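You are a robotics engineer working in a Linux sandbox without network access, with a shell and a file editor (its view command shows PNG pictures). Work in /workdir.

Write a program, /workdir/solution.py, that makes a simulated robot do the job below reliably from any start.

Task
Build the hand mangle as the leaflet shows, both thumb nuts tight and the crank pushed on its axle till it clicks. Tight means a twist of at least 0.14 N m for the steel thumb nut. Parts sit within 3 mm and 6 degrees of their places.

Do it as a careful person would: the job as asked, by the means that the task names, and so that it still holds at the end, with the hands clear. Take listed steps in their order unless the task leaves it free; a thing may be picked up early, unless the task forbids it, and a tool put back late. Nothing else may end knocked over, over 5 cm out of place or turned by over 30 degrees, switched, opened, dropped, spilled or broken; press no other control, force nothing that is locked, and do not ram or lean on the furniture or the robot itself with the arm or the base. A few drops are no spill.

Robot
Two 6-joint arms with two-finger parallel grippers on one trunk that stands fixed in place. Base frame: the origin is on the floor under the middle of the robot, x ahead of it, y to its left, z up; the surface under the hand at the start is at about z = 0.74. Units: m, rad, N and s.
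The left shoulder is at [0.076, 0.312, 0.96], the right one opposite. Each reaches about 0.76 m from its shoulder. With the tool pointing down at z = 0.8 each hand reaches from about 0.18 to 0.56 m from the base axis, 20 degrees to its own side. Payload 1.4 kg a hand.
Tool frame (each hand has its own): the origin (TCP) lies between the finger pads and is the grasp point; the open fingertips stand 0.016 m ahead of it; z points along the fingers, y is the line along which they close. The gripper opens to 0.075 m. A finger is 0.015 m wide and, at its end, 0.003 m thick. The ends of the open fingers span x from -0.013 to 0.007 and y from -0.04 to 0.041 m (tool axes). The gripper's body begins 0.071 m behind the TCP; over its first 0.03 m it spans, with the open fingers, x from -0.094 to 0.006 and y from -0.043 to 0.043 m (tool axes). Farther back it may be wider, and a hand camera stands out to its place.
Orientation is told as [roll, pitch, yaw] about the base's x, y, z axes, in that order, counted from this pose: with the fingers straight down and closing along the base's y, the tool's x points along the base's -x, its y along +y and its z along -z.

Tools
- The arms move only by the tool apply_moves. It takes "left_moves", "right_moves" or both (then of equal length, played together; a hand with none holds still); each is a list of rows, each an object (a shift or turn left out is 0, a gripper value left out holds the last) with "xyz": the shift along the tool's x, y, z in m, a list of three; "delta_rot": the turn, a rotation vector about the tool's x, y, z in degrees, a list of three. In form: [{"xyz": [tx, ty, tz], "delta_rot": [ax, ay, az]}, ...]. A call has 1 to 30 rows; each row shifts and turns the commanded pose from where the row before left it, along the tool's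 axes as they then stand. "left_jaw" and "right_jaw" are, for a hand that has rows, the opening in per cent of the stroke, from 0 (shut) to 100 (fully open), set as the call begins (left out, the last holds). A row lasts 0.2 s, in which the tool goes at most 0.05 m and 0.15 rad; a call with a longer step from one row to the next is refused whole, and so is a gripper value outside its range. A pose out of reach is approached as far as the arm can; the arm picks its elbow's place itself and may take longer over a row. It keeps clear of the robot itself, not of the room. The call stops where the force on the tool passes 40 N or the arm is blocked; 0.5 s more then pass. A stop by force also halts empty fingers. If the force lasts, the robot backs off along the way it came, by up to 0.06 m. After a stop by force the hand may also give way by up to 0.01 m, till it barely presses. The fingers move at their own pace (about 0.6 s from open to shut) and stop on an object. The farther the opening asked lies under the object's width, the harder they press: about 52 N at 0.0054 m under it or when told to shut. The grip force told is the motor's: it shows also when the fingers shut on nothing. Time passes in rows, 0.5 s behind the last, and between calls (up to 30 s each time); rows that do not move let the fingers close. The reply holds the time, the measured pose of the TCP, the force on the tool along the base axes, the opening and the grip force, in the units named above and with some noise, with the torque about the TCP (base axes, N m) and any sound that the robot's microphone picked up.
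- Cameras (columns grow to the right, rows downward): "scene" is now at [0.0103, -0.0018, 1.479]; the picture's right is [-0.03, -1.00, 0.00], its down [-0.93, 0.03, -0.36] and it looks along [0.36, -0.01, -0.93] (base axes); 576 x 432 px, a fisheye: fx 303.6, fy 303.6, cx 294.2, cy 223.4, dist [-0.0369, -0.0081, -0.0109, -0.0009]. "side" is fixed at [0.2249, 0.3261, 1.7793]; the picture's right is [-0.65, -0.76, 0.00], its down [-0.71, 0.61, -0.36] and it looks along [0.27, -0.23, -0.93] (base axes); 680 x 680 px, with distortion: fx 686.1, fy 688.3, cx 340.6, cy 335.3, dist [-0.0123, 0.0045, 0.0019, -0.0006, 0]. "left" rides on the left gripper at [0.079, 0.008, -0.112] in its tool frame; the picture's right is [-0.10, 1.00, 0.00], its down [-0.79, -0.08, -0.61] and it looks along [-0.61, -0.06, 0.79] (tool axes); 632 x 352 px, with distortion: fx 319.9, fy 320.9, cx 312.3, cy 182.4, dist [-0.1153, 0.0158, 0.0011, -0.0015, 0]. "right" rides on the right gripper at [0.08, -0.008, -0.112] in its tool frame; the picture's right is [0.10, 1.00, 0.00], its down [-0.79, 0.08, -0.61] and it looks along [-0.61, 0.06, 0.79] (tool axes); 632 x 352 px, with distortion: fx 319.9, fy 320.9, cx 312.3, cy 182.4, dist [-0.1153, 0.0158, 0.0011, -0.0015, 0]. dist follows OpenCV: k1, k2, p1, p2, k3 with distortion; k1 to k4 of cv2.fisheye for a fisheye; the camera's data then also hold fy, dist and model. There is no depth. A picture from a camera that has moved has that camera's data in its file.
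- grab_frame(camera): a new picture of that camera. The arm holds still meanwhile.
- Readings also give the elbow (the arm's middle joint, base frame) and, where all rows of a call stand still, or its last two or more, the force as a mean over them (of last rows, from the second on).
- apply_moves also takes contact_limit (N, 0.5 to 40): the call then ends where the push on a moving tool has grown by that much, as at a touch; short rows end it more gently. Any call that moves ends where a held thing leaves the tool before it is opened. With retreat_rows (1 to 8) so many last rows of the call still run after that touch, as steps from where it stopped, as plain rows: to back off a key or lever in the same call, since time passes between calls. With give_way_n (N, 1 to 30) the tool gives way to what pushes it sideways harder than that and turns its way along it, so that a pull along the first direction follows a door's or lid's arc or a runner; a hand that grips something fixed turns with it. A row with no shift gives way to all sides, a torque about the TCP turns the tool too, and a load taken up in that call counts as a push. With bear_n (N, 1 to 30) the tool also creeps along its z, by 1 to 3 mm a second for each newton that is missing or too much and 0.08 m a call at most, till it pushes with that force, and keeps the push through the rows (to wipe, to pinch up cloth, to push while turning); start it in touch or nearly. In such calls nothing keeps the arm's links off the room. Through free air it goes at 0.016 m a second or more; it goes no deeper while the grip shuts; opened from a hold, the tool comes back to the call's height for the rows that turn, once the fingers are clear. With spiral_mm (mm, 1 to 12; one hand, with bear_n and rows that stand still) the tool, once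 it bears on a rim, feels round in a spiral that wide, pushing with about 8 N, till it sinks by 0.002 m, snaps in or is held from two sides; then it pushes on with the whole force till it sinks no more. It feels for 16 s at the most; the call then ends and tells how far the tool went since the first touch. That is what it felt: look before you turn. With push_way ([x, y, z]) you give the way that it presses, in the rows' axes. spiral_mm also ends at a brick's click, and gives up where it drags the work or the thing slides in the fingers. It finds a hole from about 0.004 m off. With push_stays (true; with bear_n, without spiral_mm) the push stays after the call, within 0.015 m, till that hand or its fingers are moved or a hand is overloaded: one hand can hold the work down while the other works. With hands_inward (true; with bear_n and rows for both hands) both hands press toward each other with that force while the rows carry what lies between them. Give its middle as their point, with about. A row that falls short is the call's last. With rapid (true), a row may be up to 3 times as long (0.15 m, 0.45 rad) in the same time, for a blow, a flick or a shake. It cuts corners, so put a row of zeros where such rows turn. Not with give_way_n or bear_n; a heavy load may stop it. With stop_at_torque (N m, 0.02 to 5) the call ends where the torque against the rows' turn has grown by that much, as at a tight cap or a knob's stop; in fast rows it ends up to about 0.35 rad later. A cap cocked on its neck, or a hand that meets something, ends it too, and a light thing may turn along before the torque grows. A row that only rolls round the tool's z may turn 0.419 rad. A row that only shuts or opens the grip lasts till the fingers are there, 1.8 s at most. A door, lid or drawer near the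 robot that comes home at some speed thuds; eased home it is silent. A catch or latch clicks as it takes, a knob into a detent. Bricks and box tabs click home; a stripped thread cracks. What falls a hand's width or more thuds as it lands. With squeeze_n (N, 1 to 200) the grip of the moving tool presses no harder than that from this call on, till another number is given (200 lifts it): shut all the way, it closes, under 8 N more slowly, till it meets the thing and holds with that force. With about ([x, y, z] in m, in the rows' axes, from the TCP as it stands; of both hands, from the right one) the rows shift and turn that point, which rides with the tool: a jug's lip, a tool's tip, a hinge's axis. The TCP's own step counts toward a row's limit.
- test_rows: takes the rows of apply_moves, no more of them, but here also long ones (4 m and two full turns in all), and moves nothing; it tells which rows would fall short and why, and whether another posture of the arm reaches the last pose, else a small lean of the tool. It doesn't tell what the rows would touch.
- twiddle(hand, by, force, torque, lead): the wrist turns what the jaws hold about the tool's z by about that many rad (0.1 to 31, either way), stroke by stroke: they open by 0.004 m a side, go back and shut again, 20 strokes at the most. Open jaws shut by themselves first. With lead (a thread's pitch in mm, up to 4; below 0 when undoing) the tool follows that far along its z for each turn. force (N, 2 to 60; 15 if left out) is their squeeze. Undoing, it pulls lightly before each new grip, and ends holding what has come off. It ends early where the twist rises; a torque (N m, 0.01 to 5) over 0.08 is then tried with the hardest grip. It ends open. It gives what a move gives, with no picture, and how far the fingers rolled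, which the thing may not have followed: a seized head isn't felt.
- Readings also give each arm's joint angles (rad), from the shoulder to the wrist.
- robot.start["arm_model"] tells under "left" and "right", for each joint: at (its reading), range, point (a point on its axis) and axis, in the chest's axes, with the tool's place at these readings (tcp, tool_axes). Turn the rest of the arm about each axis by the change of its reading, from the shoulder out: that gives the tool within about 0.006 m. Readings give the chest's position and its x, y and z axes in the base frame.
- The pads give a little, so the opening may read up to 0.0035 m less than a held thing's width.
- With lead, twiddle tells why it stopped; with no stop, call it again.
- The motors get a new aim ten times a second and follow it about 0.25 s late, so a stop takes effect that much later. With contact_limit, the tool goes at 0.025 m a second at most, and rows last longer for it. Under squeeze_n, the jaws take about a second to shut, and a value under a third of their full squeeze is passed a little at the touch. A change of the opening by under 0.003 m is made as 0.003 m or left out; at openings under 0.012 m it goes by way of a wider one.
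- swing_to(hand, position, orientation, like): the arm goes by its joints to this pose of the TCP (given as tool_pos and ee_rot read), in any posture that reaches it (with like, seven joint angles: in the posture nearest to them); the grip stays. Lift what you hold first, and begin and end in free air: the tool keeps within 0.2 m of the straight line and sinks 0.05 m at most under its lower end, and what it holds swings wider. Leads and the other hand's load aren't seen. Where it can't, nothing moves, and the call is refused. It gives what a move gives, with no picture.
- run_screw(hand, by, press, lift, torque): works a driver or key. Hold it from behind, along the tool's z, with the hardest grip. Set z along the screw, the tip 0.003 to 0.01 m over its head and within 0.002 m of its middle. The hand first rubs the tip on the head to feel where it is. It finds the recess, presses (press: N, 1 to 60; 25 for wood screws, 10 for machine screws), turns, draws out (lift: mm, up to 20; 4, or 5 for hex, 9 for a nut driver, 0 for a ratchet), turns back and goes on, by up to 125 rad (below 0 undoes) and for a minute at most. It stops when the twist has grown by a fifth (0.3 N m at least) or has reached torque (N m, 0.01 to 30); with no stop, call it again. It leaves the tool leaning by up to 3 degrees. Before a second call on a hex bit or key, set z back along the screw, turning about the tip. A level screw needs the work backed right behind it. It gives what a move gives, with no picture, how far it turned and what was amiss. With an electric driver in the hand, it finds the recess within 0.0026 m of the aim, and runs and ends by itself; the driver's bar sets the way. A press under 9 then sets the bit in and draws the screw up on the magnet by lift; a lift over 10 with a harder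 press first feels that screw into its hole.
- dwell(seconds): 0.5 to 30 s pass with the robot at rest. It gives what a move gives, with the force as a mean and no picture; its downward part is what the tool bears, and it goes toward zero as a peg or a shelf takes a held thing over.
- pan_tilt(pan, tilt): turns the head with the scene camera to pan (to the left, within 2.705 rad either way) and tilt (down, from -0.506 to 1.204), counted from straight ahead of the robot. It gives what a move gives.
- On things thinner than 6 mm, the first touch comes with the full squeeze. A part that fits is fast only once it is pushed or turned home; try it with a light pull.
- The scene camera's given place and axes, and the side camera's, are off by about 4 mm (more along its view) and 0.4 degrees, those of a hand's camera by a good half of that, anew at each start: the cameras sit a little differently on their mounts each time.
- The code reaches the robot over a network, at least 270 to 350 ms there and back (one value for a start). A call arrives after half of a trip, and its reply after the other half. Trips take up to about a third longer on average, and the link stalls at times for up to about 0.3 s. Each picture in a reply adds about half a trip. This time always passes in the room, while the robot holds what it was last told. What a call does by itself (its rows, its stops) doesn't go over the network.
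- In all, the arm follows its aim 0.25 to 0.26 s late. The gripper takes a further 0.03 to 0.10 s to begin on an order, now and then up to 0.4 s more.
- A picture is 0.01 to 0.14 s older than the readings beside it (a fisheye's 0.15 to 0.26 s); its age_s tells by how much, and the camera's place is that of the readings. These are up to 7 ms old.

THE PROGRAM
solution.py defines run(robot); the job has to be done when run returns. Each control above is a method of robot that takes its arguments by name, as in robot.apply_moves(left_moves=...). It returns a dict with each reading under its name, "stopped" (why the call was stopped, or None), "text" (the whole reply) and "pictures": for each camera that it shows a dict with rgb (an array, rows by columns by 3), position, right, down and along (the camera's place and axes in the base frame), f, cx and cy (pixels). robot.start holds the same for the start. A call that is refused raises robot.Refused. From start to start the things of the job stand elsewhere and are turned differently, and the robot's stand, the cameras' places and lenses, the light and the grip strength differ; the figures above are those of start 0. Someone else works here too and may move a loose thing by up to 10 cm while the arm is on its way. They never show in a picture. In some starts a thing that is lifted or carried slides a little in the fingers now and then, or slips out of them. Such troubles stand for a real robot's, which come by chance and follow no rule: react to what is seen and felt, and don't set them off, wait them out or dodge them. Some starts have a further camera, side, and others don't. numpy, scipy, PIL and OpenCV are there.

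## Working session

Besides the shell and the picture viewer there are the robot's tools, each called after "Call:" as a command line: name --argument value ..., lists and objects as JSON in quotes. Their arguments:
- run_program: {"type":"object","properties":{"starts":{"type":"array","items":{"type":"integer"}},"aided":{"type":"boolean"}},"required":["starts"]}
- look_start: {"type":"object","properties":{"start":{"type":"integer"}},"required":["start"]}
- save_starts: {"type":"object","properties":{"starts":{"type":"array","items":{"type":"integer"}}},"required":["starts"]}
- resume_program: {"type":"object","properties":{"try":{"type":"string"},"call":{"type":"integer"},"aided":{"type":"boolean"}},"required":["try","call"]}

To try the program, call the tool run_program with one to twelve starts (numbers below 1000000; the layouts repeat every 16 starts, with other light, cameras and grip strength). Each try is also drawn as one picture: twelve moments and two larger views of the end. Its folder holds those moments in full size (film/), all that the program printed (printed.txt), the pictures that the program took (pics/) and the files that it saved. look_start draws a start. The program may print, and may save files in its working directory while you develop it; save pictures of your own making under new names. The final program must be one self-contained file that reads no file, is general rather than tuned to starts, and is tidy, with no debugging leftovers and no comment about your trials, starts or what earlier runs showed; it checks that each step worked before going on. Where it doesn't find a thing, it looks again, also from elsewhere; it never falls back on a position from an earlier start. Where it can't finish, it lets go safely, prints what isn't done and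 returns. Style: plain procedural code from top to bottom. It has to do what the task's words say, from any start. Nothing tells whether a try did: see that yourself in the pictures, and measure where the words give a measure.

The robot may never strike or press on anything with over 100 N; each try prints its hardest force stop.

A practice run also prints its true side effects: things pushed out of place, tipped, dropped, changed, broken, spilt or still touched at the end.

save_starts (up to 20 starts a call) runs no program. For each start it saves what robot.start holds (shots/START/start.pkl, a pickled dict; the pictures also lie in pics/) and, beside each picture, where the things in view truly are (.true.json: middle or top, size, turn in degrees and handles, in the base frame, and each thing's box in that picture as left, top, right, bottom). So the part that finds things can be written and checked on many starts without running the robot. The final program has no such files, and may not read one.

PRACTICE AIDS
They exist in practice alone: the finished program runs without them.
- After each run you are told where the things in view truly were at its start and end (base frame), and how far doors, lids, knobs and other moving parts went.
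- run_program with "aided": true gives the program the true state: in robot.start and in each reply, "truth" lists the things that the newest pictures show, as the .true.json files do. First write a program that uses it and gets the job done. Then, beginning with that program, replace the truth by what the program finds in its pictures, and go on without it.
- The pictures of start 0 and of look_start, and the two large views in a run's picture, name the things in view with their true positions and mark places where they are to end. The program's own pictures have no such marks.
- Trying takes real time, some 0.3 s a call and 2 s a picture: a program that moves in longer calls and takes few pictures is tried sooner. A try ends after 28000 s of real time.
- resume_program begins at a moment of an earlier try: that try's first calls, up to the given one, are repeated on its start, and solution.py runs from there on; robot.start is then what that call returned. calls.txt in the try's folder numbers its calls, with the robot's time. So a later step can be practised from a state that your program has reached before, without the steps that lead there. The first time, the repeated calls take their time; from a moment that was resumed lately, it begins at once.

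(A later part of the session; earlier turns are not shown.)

```bash
cd /workdir && ls -la . src dev && wc -l src/*
```

```text
.:
total 140
drwxr-xr-x 10 agent agent  4096 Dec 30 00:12 .
drwxr-xr-x 22 root  root   4096 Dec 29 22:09 ..
drwxr-xr-x  2 agent agent  4096 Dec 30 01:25 __pycache__
drwxr-xr-x  2 agent agent  4096 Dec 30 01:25 dev
-rwxr-xr-x  1 agent agent   239 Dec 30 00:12 mk
drwxr-xr-x  2 agent agent  4096 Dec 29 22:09 pics
drwxr-xr-x 25 agent agent  4096 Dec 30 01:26 runs
drwxr-xr-x 18 agent agent  4096 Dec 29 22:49 shots
-rw-r--r--  1 agent agent 87107 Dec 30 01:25 solution.py
drwxr-xr-x  2 agent agent  4096 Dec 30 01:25 src
drwxr-xr-x  3 agent agent  4096 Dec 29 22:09 start0
drwxr-xr-x  2 agent agent  4096 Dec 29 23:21 v

dev:
total 1552
drwxr-xr-x  2 agent agent   4096 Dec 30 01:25 .
drwxr-xr-x 10 agent agent   4096 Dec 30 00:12 ..
-rw-r--r--  1 agent agent   2109 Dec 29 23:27 arm1.py
-rw-r--r--  1 agent agent    322 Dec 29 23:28 arm2.py
-rw-r--r--  1 agent agent    810 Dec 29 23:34 arm3.py
-rw-r--r--  1 agent agent    700 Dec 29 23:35 arm4.py
-rw-r--r--  1 agent agent  16295 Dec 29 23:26 ba.pkl
-rw-r--r--  1 agent agent   1098 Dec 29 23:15 ba0.py
-rw-r--r--  1 agent agent   4305 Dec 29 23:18 ba1.py
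-rw-r--r--  1 agent agent  13193 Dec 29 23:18 ba_init.pkl
-rw-r--r--  1 agent agent 398400 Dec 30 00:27 col.pkl
-rw-r--r--  1 agent agent 619275 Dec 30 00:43 deta.pkl
-rw-r--r--  1 agent agent 247940 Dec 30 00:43 detb.pkl
-rw-r--r--  1 agent agent   1243 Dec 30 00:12 draw.py
-rw-r--r--  1 agent agent   1684 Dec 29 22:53 e1.py
-rw-r--r--  1 agent agent   1063 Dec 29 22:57 e2.py
-rw-r--r--  1 agent agent   2892 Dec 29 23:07 e3.py
-rw-r--r--  1 agent agent   1473 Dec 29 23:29 e4.py
-rw-r--r--  1 agent agent   2617 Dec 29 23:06 exp_lib.py
-rw-r--r--  1 agent agent   1174 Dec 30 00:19 fake.py
-rw-r--r--  1 agent agent    274 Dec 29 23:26 fixed.py
-rw-r--r--  1 agent agent    882 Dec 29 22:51 geo.py
-rw-r--r--  1 agent agent   1547 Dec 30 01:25 harness.py
-rw-r--r--  1 agent agent   1694 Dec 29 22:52 kin.py
-rw-r--r--  1 agent agent   1973 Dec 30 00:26 logs.py
-rw-r--r--  1 agent agent    791 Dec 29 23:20 ov.py
-rw-r--r--  1 agent agent   1745 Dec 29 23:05 parts.py
-rw-r--r--  1 agent agent   6282 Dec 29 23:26 pparts.py
-rw-r--r--  1 agent agent    716 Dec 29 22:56 show.py
-rw-r--r--  1 agent agent  83283 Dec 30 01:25 sol.py
-rw-r--r--  1 agent agent    576 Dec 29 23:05 t1.py
-rw-r--r--  1 agent agent   1540 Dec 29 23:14 t2.py
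-rw-r--r--  1 agent agent   1079 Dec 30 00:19 t_a.py
-rw-r--r--  1 agent agent    718 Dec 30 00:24 t_b.py
-rw-r--r--  1 agent agent   3057 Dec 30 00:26 t_c.py
-rw-r--r--  1 agent agent   1938 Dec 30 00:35 t_d.py
-rw-r--r--  1 agent agent   1288 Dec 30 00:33 t_e.py
-rw-r--r--  1 agent agent   1800 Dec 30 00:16 t_ekf.py
-rw-r--r--  1 agent agent   1529 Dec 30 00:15 t_eye.py
-rw-r--r--  1 agent agent   1179 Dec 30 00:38 t_f.py
-rw-r--r--  1 agent agent    366 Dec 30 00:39 t_g.py
-rw-r--r--  1 agent agent   1336 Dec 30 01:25 t_h.py
-rw-r--r--  1 agent agent    960 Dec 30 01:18 t_i.py
-rw-r--r--  1 agent agent   2841 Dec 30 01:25 t_j.py
-rw-r--r--  1 agent agent    638 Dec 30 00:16 t_told.py
-rw-r--r--  1 agent agent    749 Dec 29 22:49 tools_truth.py
-rw-r--r--  1 agent agent    886 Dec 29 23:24 tri.py
-rw-r--r--  1 agent agent   9777 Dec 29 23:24 v_core.py
-rw-r--r--  1 agent agent   2277 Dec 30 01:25 x_first.py
-rw-r--r--  1 agent agent   1142 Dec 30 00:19 x_survey.py

src:
total 108
drwxr-xr-x  2 agent agent  4096 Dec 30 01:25 .
drwxr-xr-x 10 agent agent  4096 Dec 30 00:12 ..
-rw-r--r--  1 agent agent  4832 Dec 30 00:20 a_geometry.py
-rw-r--r--  1 agent agent  8520 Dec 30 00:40 b_shapes.py
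-rw-r--r--  1 agent agent  5477 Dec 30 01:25 c_belief.py
-rw-r--r--  1 agent agent 16506 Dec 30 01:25 d_seeing.py
-rw-r--r--  1 agent agent 15221 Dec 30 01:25 d_spotting.py
-rw-r--r--  1 agent agent 12133 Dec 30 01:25 e_moving.py
-rw-r--r--  1 agent agent 14674 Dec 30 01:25 f_planning.py
-rw-r--r--  1 agent agent  2576 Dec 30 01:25 g_start.py
-rw-r--r--  1 agent agent  3344 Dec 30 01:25 h_handling.py
  152 src/a_geometry.py
  164 src/b_shapes.py
  137 src/c_belief.py
  351 src/d_seeing.py
  275 src/d_spotting.py
  265 src/e_moving.py
  243 src/f_planning.py
   61 src/g_start.py
   84 src/h_handling.py
 1732 total
```

```bash
cd /workdir && cat src/a_geometry.py src/b_shapes.py
```

```text
"""Builds the hand mangle.

Everything is reckoned in the frame of the work board: the origin lies on the board under the middle of the
mangle's base, x points away from the robot, y along the rollers, z up. Shapes are given in mm, poses in m.
"""
import itertools
import os

os.environ.setdefault("OMP_NUM_THREADS", "1")
os.environ.setdefault("OPENBLAS_NUM_THREADS", "1")

import cv2
import numpy as np
from scipy.spatial import ConvexHull
from scipy.spatial.transform import Rotation

cv2.setNumThreads(1)
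MM = 1e-3
DEG = np.pi / 180
EX, EY, EZ = np.eye(3)


# ---------------------------------------------------------------- poses (single or stacked)

def unit(v):
    return v / np.maximum(np.linalg.norm(v, axis=-1, keepdims=True), 1e-12)


def pose(R=np.eye(3), p=(0, 0, 0)):
    T = np.zeros(np.broadcast_shapes(np.shape(R)[:-2], np.shape(p)[:-1]) + (4, 4))
    T[..., :3, :3], T[..., :3, 3], T[..., 3, 3] = R, p, 1
    return T


def shift(p):
    return pose(p=p)


def at(x=0, y=0, z=0):
    return shift(np.array([x, y, z]) * MM)


def spin(v):
    v = np.array(v, float)
    return pose(Rotation.from_rotvec(v.reshape(-1, 3)).as_matrix().reshape(v.shape[:-1] + (3, 3)))


def turn(axis, angle):
    return spin(np.multiply.outer(angle, axis))


def twist(x):
    return pose(spin(x[..., 3:])[..., :3, :3], x[..., :3])


def untwist(T):
    v = Rotation.from_matrix(T[..., :3, :3].reshape(-1, 3, 3)).as_rotvec()
    return np.concatenate([T[..., :3, 3], v.reshape(T.shape[:-2] + (3,))], -1)


def inv(T):
    R = np.swapaxes(T[..., :3, :3], -1, -2)
    return pose(R, -(R @ T[..., :3, 3:])[..., 0])


def move(T, P):
    P = np.asarray(P)
    if P.ndim == 1:
        return T[..., :3, :3] @ P + T[..., :3, 3]
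    return P @ np.swapaxes(T[..., :3, :3], -1, -2) + T[..., None, :3, 3]


def adjoint(T):
    R, p = T[:3, :3], T[:3, 3]
    return np.block([[R, np.cross(p, R.T).T], [np.zeros((3, 3)), R]])


def bend(a, b):
    """The shortest turn that takes direction a into direction b."""
    axis = np.cross(a, b)
    return turn(unit(axis), np.arctan2(np.linalg.norm(axis), np.dot(a, b)))


def about(point, R):
    return shift(point) @ R @ shift(-np.asarray(point))


def grid(*axes):
    return np.stack(np.meshgrid(*axes, indexing='ij'), -1).reshape(-1, len(axes))


def products(*sets):
    out = np.eye(4)[None]
    for s in sets:
        out = (out[:, None] @ np.reshape(s, (1, -1, 4, 4))).reshape(-1, 4, 4)
    return out


def turns(axis, n):
    return turn(axis, np.arange(n) * 2 * np.pi / n)


# ---------------------------------------------------------------- the arms' kinematics

SIDE = {'left': 1, 'right': -1}
OTHER = {'left': 'right', 'right': 'left'}
DOWN = turn(EY, np.pi)
Q_LOW = np.array([-2.583, -1.535, 0.035, -1.535, 0.035, -2.059])
Q_HIGH = np.array([3.019, 2.059, 3.054, 1.535, 3.106, 2.059])
FLANGE = at(166.3, 0, -44) @ turn(EY, np.pi / 2)


def chain(hand, q):
    """The frames of elbow, wrist and tool at the joint angles q, in the robot's base frame."""
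    s = SIDE[hand]
    upper = at(60, 300 * s, 960) @ turn(EZ, -s * q[..., 0]) @ at(20) @ turn(EY, q[..., 1])
    elbow = upper @ at(z=264) @ turn(EY, q[..., 2] - np.pi / 2)
    wrist = elbow @ at(245, 0, 60) @ turn(EY, q[..., 3])
    return elbow, wrist, wrist @ at(74) @ turn(EZ, s * (q[..., 4] - np.pi / 2)) @ turn(EX, -s * q[..., 5]) @ FLANGE


def forward(hand, q):
    return chain(hand, q)[2]


def inverse(hand, T):
    """Joint angles for the tool poses T, and the room left to the nearest limit (rad; negative: out of reach)."""
    s = SIDE[hand]
    F = T @ inv(FLANGE)
    W = F[..., :3, 3] - [0.06, 0.3 * s, 0.96]
    swing = np.arctan2(W[..., 1], W[..., 0])
    R = turn(EZ, -swing) @ F
    pitch, yaw = np.arctan2(-R[..., 2, 0], R[..., 0, 0]), np.arcsin(R[..., 1, 0].clip(-1, 1))
    roll = np.arctan2(-R[..., 1, 2], R[..., 1, 1])
    r, h = np.hypot(W[..., 0], W[..., 1]) - 0.02 - 0.074 * np.cos(pitch), W[..., 2] + 0.074 * np.sin(pitch)
    a, b = 0.264, np.hypot(0.245, 0.06)
    c = (r * r + h * h - a * a - b * b) / (2 * a * b)
    knee = np.arccos(c.clip(-1, 1))
    q1 = np.arctan2(r, h) - np.arctan2(b * np.sin(knee), a + b * np.cos(knee))
    q2 = knee + np.arctan2(0.06, 0.245)
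    q = np.stack([-s * swing, q1, q2, pitch - q1 - q2 + np.pi / 2, np.pi / 2 + s * yaw, -s * roll], -1)
    return q, np.minimum(np.minimum(q - Q_LOW, Q_HIGH - q).min(-1), (0.97 - c) * 1.5)


def jacobian(hand, q, point=(0, 0, 0)):
    """How a point of the tool shifts and how the tool turns (base axes) with each joint."""
    T = forward(hand, np.asarray(q)[..., None, :] + np.eye(7, 6) * 1e-6) @ shift(point)
    D = T[..., :6, :, :] - T[..., 6:, :, :]
    S = D[..., :3, :3] @ np.swapaxes(T[..., 6:, :3, :3], -1, -2)
    return np.swapaxes(np.concatenate([D[..., :3, 3], S[..., [2, 0, 1], [1, 2, 0]]], -1), -1, -2) / 1e-6


# ---------------------------------------------------------------- shapes, made of convex pieces

def hull(points, colour, blunt=0):
    """A convex piece. The edges of a blunt one are rounded and count for less in a picture."""
    V = np.array(points, float) * MM
    H = ConvexHull(V)
    planes, face = np.unique(H.equations.round(7) + 0., axis=0, return_inverse=True)
    edges = [(*V[np.delete(corners, k)], planes[face[i], :3], planes[face[j], :3])
             for i, corners in enumerate(H.simplices) for k, j in enumerate(H.neighbors[i])
             if i < j and planes[face[i], :3] @ planes[face[j], :3] < 0.9999]
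    V = V[H.vertices]
    mid = (V.min(0) + V.max(0)) / 2
    return dict(V=V, planes=planes, edges=edges, colour=colour, blunt=blunt, faces=H.points[H.simplices],
                mid=mid, radius=np.linalg.norm(V - mid, axis=1).max())


def box(x, y, z, colour, blunt=0):
    return hull(grid(x, y, z), colour, blunt)


def circle(r, h, centre=(0, 0), axis=2, n=28):
    a = np.arange(n) * 2 * np.pi / n
    return np.roll(np.c_[centre[0] + r * np.cos(a), centre[1] + r * np.sin(a), np.full(n, h)], axis + 1, axis=1)


def rod(profile, colour, centre=(0, 0), axis=2):
    return hull(np.vstack([circle(r, h, centre, axis) for r, h in profile]), colour)


def outside(pieces, P):
    """How far the points P lie outside the pieces, at least."""
    return np.min([(P @ c['planes'][:, :3].T + c['planes'][:, 3]).max(-1) for c in pieces], axis=0)


def shape(pieces, holes=(), step=3):
    """Pieces with points along their edges. A row of 'edges' holds place, direction, the two faces' normals,
    weight, sort (0 a corner, 1 a crease, 2 the rim of a hole, 3 a line on a round surface), spacing and gloss."""
    rows = []
    for c in pieces:
        for a, b, m, n in c['edges']:
            length = np.linalg.norm(b - a)
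            count = max(1, round(min(length / MM / step, 6 + length / MM / step / 2)))
            rows += [np.r_[a + (t + .5) / count * (b - a), (b - a) / length, m, n, 1 / (1 + c['blunt']),
                           3 * (m @ n > .93), length / count, c['colour'] == 'steel'] for t in range(count)]
    E = np.array(rows)
    out, side = unit(E[:, 6:9] + E[:, 9:12]), unit(E[:, 6:9] - E[:, 9:12])
    over, left, right = (outside(pieces, E[:, :3] + 2e-4 * d) < 0 for d in (out, side, -side))
    crease = over & (left != right) & (E[:, 13] == 0)
    E[crease, 13] = 1
    E = E[crease | ~(over | left | right)]
    for r, h, centre, axis, sign in holes:
        C = circle(r, h, centre, axis, 16) * MM
        normal, outward = np.eye(3)[axis] * sign, unit(C - C.mean(0))
        E = np.vstack([E, np.c_[C, np.cross(normal, outward), [normal] * 16, -outward, [[1, 2, r * MM * .4, 0]] * 16]])
    V = np.vstack([c['V'] for c in pieces])
    mid = (V.min(0) + V.max(0)) / 2
    return dict(pieces=pieces, edges=E, V=V, mid=mid, radius=np.linalg.norm(V - mid, axis=1).max())


def skin(pieces, step):
    """Points all over the pieces' surfaces, about step mm apart."""
    P = [c['V'] for c in pieces]
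    for corners in np.concatenate([c['faces'] for c in pieces]):
        n = int(np.linalg.norm(corners - np.roll(corners, 1, 0), axis=1).max() / MM / step * 2) + 1
        w = grid(np.arange(n + 1), np.arange(n + 1))
        w = w[w.sum(1) <= n] / n
        P.append(np.c_[w, 1 - w.sum(1)] @ corners)
    P = np.vstack(P)
    P = P[outside(pieces, P) > -1e-5]
    P = P[np.argsort(-np.linalg.norm(P - P.mean(0), axis=1))]
    return P[np.unique(np.floor(P / MM / step + .5), axis=0, return_index=True)[1]]


BOTH = (1, -1)
BOARD_X, BOARD_Y, TABLE_Z = (-249, 99), (-384.5, 361.3), -11
FRAME_JIGS, ROLLER_JIGS, APRON_JIG, BAR_JIG = (-20, 55), (341, 277), -255, (-190, -10)
STUD_X, STUD_Y, STUD_TOP, BASE_TOP, FRAME_TOP, SOCKET_X = 17.5, 97, 158, 22, 116, -55


def board_shape():
    P = [box(BOARD_X, BOARD_Y, (TABLE_Z, 0), 'brown')]
    for s in BOTH:
        P += [box((x + 9 * s, x + 15.8 * s), (171, 219), (0, 12), 'wood') for x in FRAME_JIGS]
        P += [box((-65 + 52 * e, -65 + 68 * e), (y + 16.4 * s, y + 21.3 * s), (0, 8), 'wood')
              for y in ROLLER_JIGS for e in BOTH]
        P += [box((-15 + 61 * s, -15 + 68.6 * s), (-30, 30), (0, 7), 'wood'),
              box((-45, 15), (131.2 * s, 138.7 * s), (0, 7), 'wood'),
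              box((-35, 35), (APRON_JIG + 6.6 * s, APRON_JIG + 13.4 * s), (0, 12.2), 'wood')]
    return shape(P, step=4)


def base_shape():
    P = [box((-75, 44), (-129, 129), (0, BASE_TOP), 'wood', 9)]
    for s in BOTH:
        P += [hull([(x, STUD_Y * s + e * y, BASE_TOP + z) for x in (-27, 27)
                    for y, z in ((8.6, 0), (14, 0), (14, 6), (10.4, 6), (8.6, 3))], 'green', 1) for e in BOTH]
        P += [box((28.8 * s, 31.5 * s), (-50, 50), (BASE_TOP, 27), 'wood', 1),
              box((SOCKET_X + 6.7 * s, SOCKET_X + 12.9 * s), (-58, 58), (BASE_TOP, 36), 'wood'),
              box((SOCKET_X - 6.7, SOCKET_X + 6.7), (50.7 * s, 58 * s), (BASE_TOP, 36), 'wood'),
              rod([(3, BASE_TOP), (3, STUD_TOP - 1), (2, STUD_TOP)], 'steel', (STUD_X * s, STUD_Y * s))]
    return shape(P)


def frame_shape():
    P = [box((7.2 * s, 28 * s), (-7.8, 7.8), (0, 94), 'green') for s in BOTH]
    return shape(P + [box((-7.2, 7.2), (-7.8, 7.8), (0, 22), 'green')], [(3.7, 94, (STUD_X, 0), 2, 1)], 2)


def bearing_shape(colour, upper):
    """An H of two flanges and a web with a V groove; the upper one is upside down and has a pin."""
    P = []
    cheek = ((13, 0), (9.8, 0), (8.5, 3), (8.5, 15.7), (9.8, 18.7), (13, 18.7))
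    for s in BOTH:
        parts = [[(s * x, y, z) for y in (-13, 13) for x, z in ((0, 0), (5.3, 0), (6.6, 3), (6.6, 18.7), (0, 12.1))]]
        parts += [[(s * x, e * y, z) for y, z in cheek for x in (13, 6.6 if z else 5.3)] for e in BOTH]
        P += [hull([(x, y, 18.7 - z if upper else z) for x, y, z in part], colour) for part in parts]
    if upper:
        P.append(rod([(4, 18.7), (4, 25.7), (2.5, 27.7)], colour))
    return shape(P, step=1.5)


def roller_shape(colour, long_end):
    return shape([rod([(17, -83), (17, 83)], colour, axis=1)] +
                 [rod([(6, 83 * s), (6, (end - 1.5) * s), (4.5, end * s)], 'steel', axis=1)
                  for s, end in ((1, 115), (-1, long_end))], step=2.5)


def pan_shape():
    P = [box((-26.2, 26.2), (-79.2, 79.2), (0, 1.5), 'grey')]
    for s in BOTH:
        P += [box((26.2 * s, 27.8 * s), (-80.8, 80.8), (0, 18), 'grey'),
              box((-26.2, 26.2), (79.2 * s, 80.8 * s), (0, 18), 'grey')]
    return shape(P)


def finger_shape(s):
    knuckle = [(x, s * y, -11) for x in (-26, 6.5) for y in (0, 7.5)]
    tip = [(x, s * y, 16) for x in (-6.5, 6.5) for y in (0, 2.8)]
    root = [(x, s * y, z) for x in (-72, 6.5) for y in (4.4, 25) for z in (-53, -62)]
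    return shape([hull(tip + knuckle, 'black'), hull(knuckle + root, 'black', 3)])


SHAPES = dict(
    board=board_shape(), base=base_shape(), frame=frame_shape(), pan=pan_shape(),
    lower_bearing=bearing_shape('brass', False), upper_bearing=bearing_shape('black', True),
    lower_roller=roller_shape('cream', 115), upper_roller=roller_shape('blue', 138),
    buffer=shape([rod([(8.9, 0), (10.1, 6), (10.1, 10), (8.9, 16)], 'red')],
                 [(4.6, 16, (0, 0), 2, 1), (4.6, 0, (0, 0), 2, -1)], 1.5),
    bar=shape([box((-27, 27), (-112, 112), (0, 14), 'wood')],
              [(3.8, 14, (STUD_X * s, STUD_Y * s), 2, 1) for s in BOTH]),
    nut=shape([rod([(6, 0), (6, 6)], 'steel'), rod([(12, 6), (12, 17)], 'steel')],
              [(3.3, 17, (0, 0), 2, 1), (3.3, 0, (0, 0), 2, -1)], 1.5),
    apron=shape([box((-6, 6), (-50, 50), (0, 47.5), 'wood'), box((-19.7, 19.7), (-74.7, 74.7), (47.5, 55.7), 'wood', 1)]),
    crank=shape([rod([(12, 0), (12, -21)], 'red', axis=1), box((-11.6, 11.6), (-18.4, -11.7), (-71.4, -9.6), 'red', 1),
                 rod([(12, -18.4), (12, -58), (10, -60)], 'wood', (-60, 0), 1)], [(7.6, 0, (0, 0), 1, 1)], 2))
FINGERS = {s: finger_shape(s) for s in BOTH}
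PALM = shape([box((-94, 8), (-48, 48), (-101, -64), 'black')], step=50)
LEAFLET = hull([(x + z * .25, y, z) for x in (122, 300) for y in (-290, 330) for z in (-11, 320)], 'white')
ROOM = shape([box((-280, 900), (-900, 900), (-60, TABLE_Z), 'wood'), LEAFLET,
              box((-280, 400), (-900, -500), (-11, 45), 'white')], step=900)
TRUNK = shape([box((-200, 155), (-375, 375), (820, 890), 'black'), box((-200, 70), (-80, 80), (0, 1600), 'black')] +
              [box((0, 125), (245 * s, 355 * s), (890, 1010), 'black') for s in BOTH], step=900)
```

```bash
cd /workdir && cat src/c_belief.py src/e_moving.py
```

```text
# ---------------------------------------------------------------- what is known: one Kalman filter
# Its state holds where the robot stands, how each arm and camera differs from its readings, and where each
# thing lies. A thing's pose is given on the board or, while it is held, in the tool.

KINDS = dict(base='base', pan='pan', frame_1='frame', frame_2='frame', lower_bearing_1='lower_bearing',
             lower_bearing_2='lower_bearing', lower_roller='lower_roller', upper_roller='upper_roller',
             upper_bearing_1='upper_bearing', upper_bearing_2='upper_bearing', buffer_1='buffer', buffer_2='buffer',
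             bar='bar', nut_1='nut', nut_2='nut', apron='apron', crank='crank')
SKIN = {kind: skin(SHAPES[kind]['pieces'], max(5, SHAPES[kind]['radius'] / MM / 10)) for kind in set(KINDS.values())}
ARM_TERMS = dict(zero=([0] * 6, [15, 25, 25, 45, 45, 45]), flex=([0, -12, -5, -35, -80, 0], [1, 15, 15, 30, 60, 40]),
                 play=([-2, -1, 0, 0, -1, -.5], [1.5] * 6), mount=([0] * 6, [9, 5, 5, 6, 12, 2]),
                 eye=([0] * 6, [3, 3, 3, 4, 4, 4]), drift=([0] * 6, [.8, .8, .8, 2.5, 2.5, 2.5]))
SLOT = {key: np.arange(6) + 6 * i for i, key in
        enumerate(['stand', 'head', *itertools.product(SIDE, ARM_TERMS), *KINDS])}
SAG = np.array([2, 2, -4, 12, 1, 8]) * 1e-3
DRAG = np.array([7, 20, 13, 10, 10, 10]) * 1e-3
STIFFNESS = np.array([80, 80, 80, 40, 10, 10])
WEIGHT_AT = np.array([-40, 0, -100]) * MM
world = {}
things = {}
arms = {}
album = []


def begin(start):
    """Sets up the filter from the first readings."""
    n = 6 * len(SLOT)
    world.update(X=np.zeros(n), P=np.eye(n) * 1e-6, stand=at(-550, 0, -751), home=None)
    things.clear()
    album.clear()
    for hand in SIDE:
        tool = read_tool(start, hand)
        q = inverse(hand, tool)[0]
        arms[hand] = dict(q=q, aim=q, seen_at=q, opening=start[hand + '_opening'], lag=np.array([SAG + DRAG, SAG - DRAG]),
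                          sighted=False, adrift=False, busy=False, eye=inv(tool) @ read_camera(start['pictures'][hand]))
        for term, (mean, spread) in ARM_TERMS.items():
            forget((hand, term), np.array(spread) * 1e-3)
            world['X'][SLOT[hand, term]] = np.array(mean) * 1e-3


def read_tool(reply, hand):
    return pose(Rotation.from_euler('xyz', reply[hand + '_ee_rot']).as_matrix(), reply[hand + '_tool_pos']) @ DOWN


def read_camera(picture):
    u, _, v = np.linalg.svd(np.array([picture['right'], picture['down'], picture['along']], float).T)
    return pose(u @ v, picture['position'])


def spread(mm, mrad):
    return np.r_[np.ones(3) * mm, np.ones(3) * mrad] * 1e-3


def forget(key, sigma):
    i = SLOT[key]
    world['X'][i] = world['P'][i] = world['P'][:, i] = 0
    world['P'][i, i] = np.square(sigma)


def loosen(key, sigma):
    world['P'][SLOT[key], SLOT[key]] += np.square(sigma)


def own_doubt(kind, T, sigma):
    """The covariance of a shape's twist, from the spread of its middle along the axes that T is given in."""
    A = adjoint(pose(T[:3, :3].T, SHAPES[kind]['mid']))
    return A @ np.diag(np.square(sigma)) @ A.T


def put(name, T, sigma, hand=None, seated=False):
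    """Takes a thing to be at T; sigma is along the axes of the board, or of the hand that holds it."""
    things[name] = dict(T=T, hand=hand, seated=seated)
    if not hand:
        world[name, 'last'] = move(T, shape_of(name)['mid'])
    forget(name, sigma)
    world['P'][np.ix_(SLOT[name], SLOT[name])] = own_doubt(KINDS[name], T, sigma)


def stand(X=None):
    """The robot's base frame on the board."""
    return twist((world['X'] if X is None else X)[..., SLOT['stand']]) @ world['stand']


def table():
    """The place where the board was found, seen from where it is now."""
    return at() if world['home'] is None else stand() @ inv(world['home'])


def arm_frame(hand, X):
    shoulder = at(60, 300 * SIDE[hand], 960)
    return stand(X) @ shoulder @ twist(X[..., SLOT[hand, 'mount']]) @ inv(shoulder)


def joint_error(hand, q, lag, X):
    lever = jacobian(hand, q, WEIGHT_AT)[..., 2, :]
    return X[..., SLOT[hand, 'zero']] + X[..., SLOT[hand, 'flex']] * lever + X[..., SLOT[hand, 'play']] * np.tanh(lag / .003)


def tool(hand, q=None, X=None):
    """Where the tool truly is when the joints read q."""
    X, arm = world['X'] if X is None else X, arms[hand]
    q = arm['q'] if q is None else q
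    true = q + joint_error(hand, q, arm['aim'] - arm['q'], X)
    return arm_frame(hand, X) @ forward(hand, true) @ twist(X[..., SLOT[hand, 'drift']])


def joints(hand, T, exact=True):
    """The joint readings that bring the tool to T, and the room left to the joints' limits."""
    X, arm = world['X'], arms[hand]
    true, room = inverse(hand, inv(arm_frame(hand, X)) @ T @ inv(twist(X[SLOT[hand, 'drift']])))
    q = true - joint_error(hand, arm['q'], arm['aim'] - arm['q'], X)
    if exact:
        q = true - joint_error(hand, q, arm['aim'] - arm['q'], X)
    return q, np.minimum(np.minimum(q - Q_LOW, Q_HIGH - q).min(-1), room + .05)


def own_pose(name, X=None):
    return things[name]['T'] @ twist((world['X'] if X is None else X)[SLOT[name]])


def where(name):
    hand = things[name]['hand']
    return tool(hand) @ own_pose(name) if hand else own_pose(name)


def held(hand):
    return next((name for name, thing in things.items() if thing['hand'] == hand), None)


def shape_of(name):
    return SHAPES[KINDS[name]]


def middle(name):
    return move(where(name), shape_of(name)['mid'])


# ---------------------------------------------------------------- keeping clear

def balls(points, radius):
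    points = np.reshape(points, (-1, 3))
    return np.c_[points, np.full(len(points), radius * MM)]


BODY_BALLS = np.vstack([
    balls(grid(np.linspace(-84, -3, 6), np.linspace(-35, 35, 6), [-77]) * MM, 12),
    balls(grid([-72, -44, -16], [-22, 0, 22], [-98]) * MM, 24), balls(grid([-44], [0], [-125]) * MM, 38),
    balls(grid([-44], [0], [-165, -220]) * MM, 54), balls(grid(np.arange(0, 70, 16), [0], [-122]) * MM, 17),
    balls(grid([82], [0], [-120]) * MM, 25)])
FINGER_BALLS = {s: np.vstack([balls(skin(FINGERS[s]['pieces'][:1], 4.5), 0), balls(skin(FINGERS[s]['pieces'][1:], 11), 1)])
                for s in BOTH}


def finger_balls(opening):
    return np.vstack([FINGER_BALLS[s] + [0, s * opening / 2, 0, 0] for s in BOTH])


def hand_balls(opening):
    return np.vstack([BODY_BALLS, finger_balls(opening)])


def laden_balls(hand):
    name, B = held(hand), hand_balls(arms[hand]['opening'])
    return np.vstack([B, balls(move(own_pose(name), SKIN[KINDS[name]]), 0)]) if name else B


def obstacles(*but):
    posed = dict(room=(ROOM, table()), trunk=(TRUNK, stand()), board=(SHAPES['board'], at()))
    posed.update({name: (shape_of(name), own_pose(name)) for name, thing in things.items() if not thing['hand']})
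    return [item for name, item in posed.items() if name not in but]


def clearance(T, B, posed, far=.03):
    """For each pose T: the gap between the balls B, carried by it, and the posed shapes (at most far)."""
    P = np.ascontiguousarray(move(np.reshape(T, (-1, 4, 4)), B[:, :3]).reshape(-1, 3).T, np.float32)
    radius = np.tile(B[:, 3], len(P.T) // len(B)).astype(np.float32)
    gap = np.full(len(radius), far)

    def near(i, V):
        low, high = V.min(0) - far, V.max(0) + far
        for k in (2, 1, 0):
            i = i[np.abs(P[k, i] - (low[k] + high[k]) / 2) < (high[k] - low[k]) / 2 + radius[i]]
        return i

    everywhere = np.arange(len(radius))
    for body, M in posed:
        some = near(everywhere, move(M, body['V']))
        for c in body['pieces'] if len(some) else ():
            i = near(some, move(M, c['V']))
            gap[i] = np.minimum(gap[i], outside([c], move(inv(M), P[:, i].T)) - radius[i])
    return gap.reshape(np.shape(T)[:-2] + (len(B),)).min(-1)


# ---------------------------------------------------------------- moving the arms
# The joints are soft and have friction, so each trails its command by a lag that depends on the way it last moved.

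WIND_UP = np.array([8, 20, 20, 14, 10, 10]) * 1e-3


class Stopped(Exception):
    """A move ended early."""


def note(reply):
    for hand, arm in arms.items():
        arm.update(q=inverse(hand, read_tool(reply, hand))[0], opening=reply[hand + '_opening'])
    return reply


def strides(hand, path):
    T = forward(hand, path)
    return untwist(inv(T[:-1]) @ T[1:])


def lengths(steps, shift_per_row, turn_per_row):
    return np.maximum(np.linalg.norm(steps[:, :3], axis=1) / shift_per_row, np.linalg.norm(steps[:, 3:], axis=1) / turn_per_row)


def between(path, s):
    return np.array([np.interp(s, np.arange(len(path)), column) for column in np.transpose(path)]).T


def play(robot, aims, **options):
    """Commands joint angles, a row at a time; aims holds a path for each hand that moves."""
    paths = {hand: np.vstack([arms[hand]['aim'], np.clip(path, Q_LOW + .005, Q_HIGH - .005)]) for hand, path in aims.items()}
    cuts = np.max([lengths(strides(hand, path), .045, .14) for hand, path in paths.items()], axis=0).astype(int) + 1
    s = np.r_[0, np.cumsum(np.repeat(1 / cuts, cuts))]
    for first in range(0, len(s) - 1, 30):
        rows = {}
        for hand, path in paths.items():
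            part = between(path, s[first:first + 31])
            rows[hand + '_moves'] = [dict(xyz=x[:3].tolist(), delta_rot=(x[3:] / DEG).tolist()) for x in strides(hand, part)]
            arms[hand]['aim'] = part[-1]
        reply = note(robot.apply_moves(**rows, **options))
        if reply['stopped']:
            for hand in aims:
                lose_aim(hand)
            raise Stopped(reply['stopped'])
    return reply


def lose_aim(hand):
    arms[hand].update(aim=arms[hand]['q'] - arms[hand]['lag'].mean(0), adrift=True)


def regain_aim(robot, hand):
    """After a call that moved the command by itself, sets it anew. The hand has to be in free air."""
    arm = arms[hand]
    if arm['adrift']:
        T = forward(hand, arm['aim'])
        note(robot.swing_to(hand=hand, position=T[:3, 3].tolist(), like=np.insert(arm['aim'], 2, 0).tolist(),
                            orientation=Rotation.from_matrix((T @ DOWN)[:3, :3]).as_euler('xyz').tolist()))
        arm['adrift'] = False


def paced(hand, corners, speed=.03):
    """Rows along straight lines in the joints, with a gentle start and end; speed is in m a row."""
    dense = between(corners, np.linspace(0, len(corners) - 1, 20 * len(corners) - 19))
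    s = np.r_[0, np.cumsum(lengths(strides(hand, dense), speed, speed * 4.2) + 1e-9)]
    count = int(s[-1]) + 2
    pace = np.cumsum(np.minimum(np.minimum(np.arange(count), np.arange(count)[::-1]) + 1, 2))
    return between(dense, np.interp(pace / pace[-1] * s[-1], s, np.arange(len(dense))))


def ahead_of(hand, path):
    """The commands under which the readings follow the path; also each joint's last way and how far it went so."""
    arm = arms[hand]
    way = (arm['q'] - arm['aim'] < arm['lag'].mean(0)).astype(int)
    turned_at, extreme, aims = arm['q'].copy(), arm['q'].copy(), []
    for q in path:
        onward = (q - extreme) * (2 * way - 1)
        turning = onward < -1e-3
        way = np.where(turning, 1 - way, way)
        turned_at, extreme = np.where(turning, extreme, turned_at), np.where(turning | (onward > 0), q, extreme)
        aims.append(q - arm['lag'][way, np.arange(6)])
    return np.array(aims), way, np.abs(extreme - turned_at)


def glide(robot, hand, path, free=True, **options):
    """Leads the readings along the path. From a move in free air it learns the joints' lag."""
    arm = arms[hand]
    aims, way, run = ahead_of(hand, path)
    play(robot, {hand: np.vstack([aims, aims[-1]])}, **options)
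    if free:
        j = np.flatnonzero(run > .7 * WIND_UP)
        usual = np.array([SAG + DRAG, SAG - DRAG])[way[j], j]
        arm['lag'][way[j], j] = np.clip((arm['q'] - arm['aim'])[j], usual - .02, usual + .02)


def line(hand, start, end, step):
    """The joints' rows for a straight move of the tool."""
    x = untwist(inv(start) @ end)
    count = int(lengths(x[None], step, step * 6)[0]) + 1
    return joints(hand, start @ twist(np.outer(np.arange(1, count + 1) / count, x)))[0]


def run_up(hand, T, way, run):
    """A path that ends with a straight run to T along the way, and in which every joint arrives with its known lag."""
    start = shift(-way * run) @ T
    first, second, last = joints(hand, np.array([shift(-way * .009) @ start, start, T]))[0]
    sense = np.where(last - second > -1e-3, 1, -1)
    wound = second - sense * np.maximum(sense * (second - first), WIND_UP - np.abs(last - second))
    return np.vstack([paced(hand, [arms[hand]['q'], wound], .012), between([wound, second], [.33, .67, 1]),
                      line(hand, start, T, max(.003, run / 6))])


def raised(q, angle):
    """The arm lifted at the shoulder, the tool still pointing about the same way."""
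    return np.clip(q + np.multiply.outer(angle, [0, -1, 0, 1, 0, 0]), Q_LOW + .05, Q_HIGH - .05)


def route(hand, goal):
    """Corners of the cheapest clear way in the joints from here to the goal."""
    q, lifts = arms[hand]['q'], np.array([0, .08, .17, .28, .42, .6])
    ways = [np.array([q, raised(q, a), raised(goal, b), goal]) for a, b in grid(lifts, lifts) if abs(a - b) < .45]
    s = np.r_[.5, np.linspace(1, 2, 5 + int(np.abs(goal - q).max() * 14)), 2.5]
    T = tool(hand, np.array([between(way, np.r_[0, s, 3]) for way in ways]))
    B = laden_balls(hand)
    gaps = clearance(T, np.vstack([B[:len(BODY_BALLS)], B[len(BODY_BALLS)::2]]), obstacles())
    steps = np.linalg.norm(np.diff(T[..., :3, 3], axis=1), axis=2) + .1 * np.linalg.norm(np.diff(T[..., :3, 0], axis=1), axis=2)
    tight = np.maximum(.028 - (gaps[:, 1:] + gaps[:, :-1]) / 2, 0) / .01
    worse = np.maximum(np.minimum(gaps[:, [0, -1]].min(1), .01) - gaps.min(1), 0) / .01
    return ways[np.argmin((steps * (1 + 2 * tight ** 2)).sum(1) + worse)]


def park_pose(hand):
    return inverse(hand, at(300, 520 * SIDE[hand], 1010) @ turn(EZ, .6 * SIDE[hand]) @ turn(EY, -.3) @ DOWN)[0]


def travel(robot, hand, goal, **options):
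    """Takes a hand to the joint angles goal, the other one having made way."""
    other = OTHER[hand]
    if np.abs(arms[other]['q'] - park_pose(other)).max() > .2 and not arms[other]['busy']:
        regain_aim(robot, other)
        glide(robot, other, paced(other, route(other, park_pose(other))))
    regain_aim(robot, hand)
    glide(robot, hand, paced(hand, route(hand, goal)), **options)


def jaw(hand, opening):
    return {hand + '_jaw': float(np.clip(opening / .075, 0, 1) * 100)}


def set_jaws(robot, hand, opening, rows=2, **options):
    return play(robot, {hand: [arms[hand]['aim']] * rows}, **jaw(hand, opening), **options)


def straight(robot, hand, T, step=.012, **options):
    glide(robot, hand, line(hand, tool(hand), T, step), False, **options)


def miss(hand, T, point=(0, 0, 0)):
    """How far a point of the tool is from where it would be at the tool pose T."""
    return move(tool(hand), point) - move(T, point)


def arrive(robot, hand, T, way, run, tolerance, point=(0, 0, 0)):
    """Comes to T along the way, and does so again while the readings show the tool beside it."""
    for _ in range(3):
        glide(robot, hand, run_up(hand, T, way, run))
        if np.linalg.norm(np.cross(miss(hand, T, point), way)) < tolerance:
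            break


def pressing(hand, force, point=(0, 0, 0)):
    """What to add to the command for a point of the tool to press with a force (board's axes) where it is."""
    return jacobian(hand, arms[hand]['q'], point)[:3].T @ (force @ stand()[:3, :3]) / STIFFNESS


def relax(hand):
    """The command under which the arm stays where it is without pressing on anything."""
    return arms[hand]['q'] - arms[hand]['lag'].mean(0)


# ---------------------------------------------------------------- looking from somewhere

def view_pose(hand, target, distance, bearing, elevation):
    """Tool poses whose camera has the target in the part of the picture that the fingers leave free."""
    sight = turn(EZ, bearing) @ turn(EY, elevation) @ pose(np.array([[0, 0, 1], [1, 0, 0], [0, 1, 0]]))
    return shift(target) @ sight @ shift(np.multiply.outer(-distance, EZ)) @ turn(EX, -15 * DEG) @ inv(arms[hand]['eye'])


def view(robot, target, distance=.25, hands=tuple(SIDE), askew=0):
    """Looks at a point from a good place; askew (rad) asks for a view more from one side."""
    best = []
    for hand in hands:
        toward = target - move(stand(), [.06, .3 * SIDE[hand], .96])
        d, aside, elevation = grid(distance * np.array([.85, 1, 1.2]), np.arange(-60, 61, 20) * DEG, np.arange(30, 71, 10) * DEG).T
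        T = view_pose(hand, target, d, np.arctan2(toward[1], toward[0]) + aside, elevation)
        q, room = joints(hand, T, False)
        eyes = (T @ arms[hand]['eye'])[:, :3, 3]
        rays = target + unit(eyes - target)[:, None] * np.arange(.05, .2, .01)[:, None]
        score = (np.minimum(room, .15) * 30 + clearance(T, laden_balls(hand), obstacles()) * 300 +
                 clearance(shift(rays), balls(np.zeros(3), 0), obstacles(), .012).min(1) * 80 -
                 (aside - askew) ** 2 - 3 * (elevation - 55 * DEG) ** 2 - 8 * (d / distance - 1) ** 2 -
                 2 * np.linalg.norm(toward[:2]) - .1 * np.abs(q - arms[hand]['q']).sum(1))
        best.append((score.max(), hand, q[score.argmax()]))
    score, hand, q = max(best, key=lambda option: option[0])
    travel(robot, hand, q, **({} if held(hand) else jaw(hand, 0 if arms[hand]['sighted'] else .075)))
    return look(robot, hand)
```

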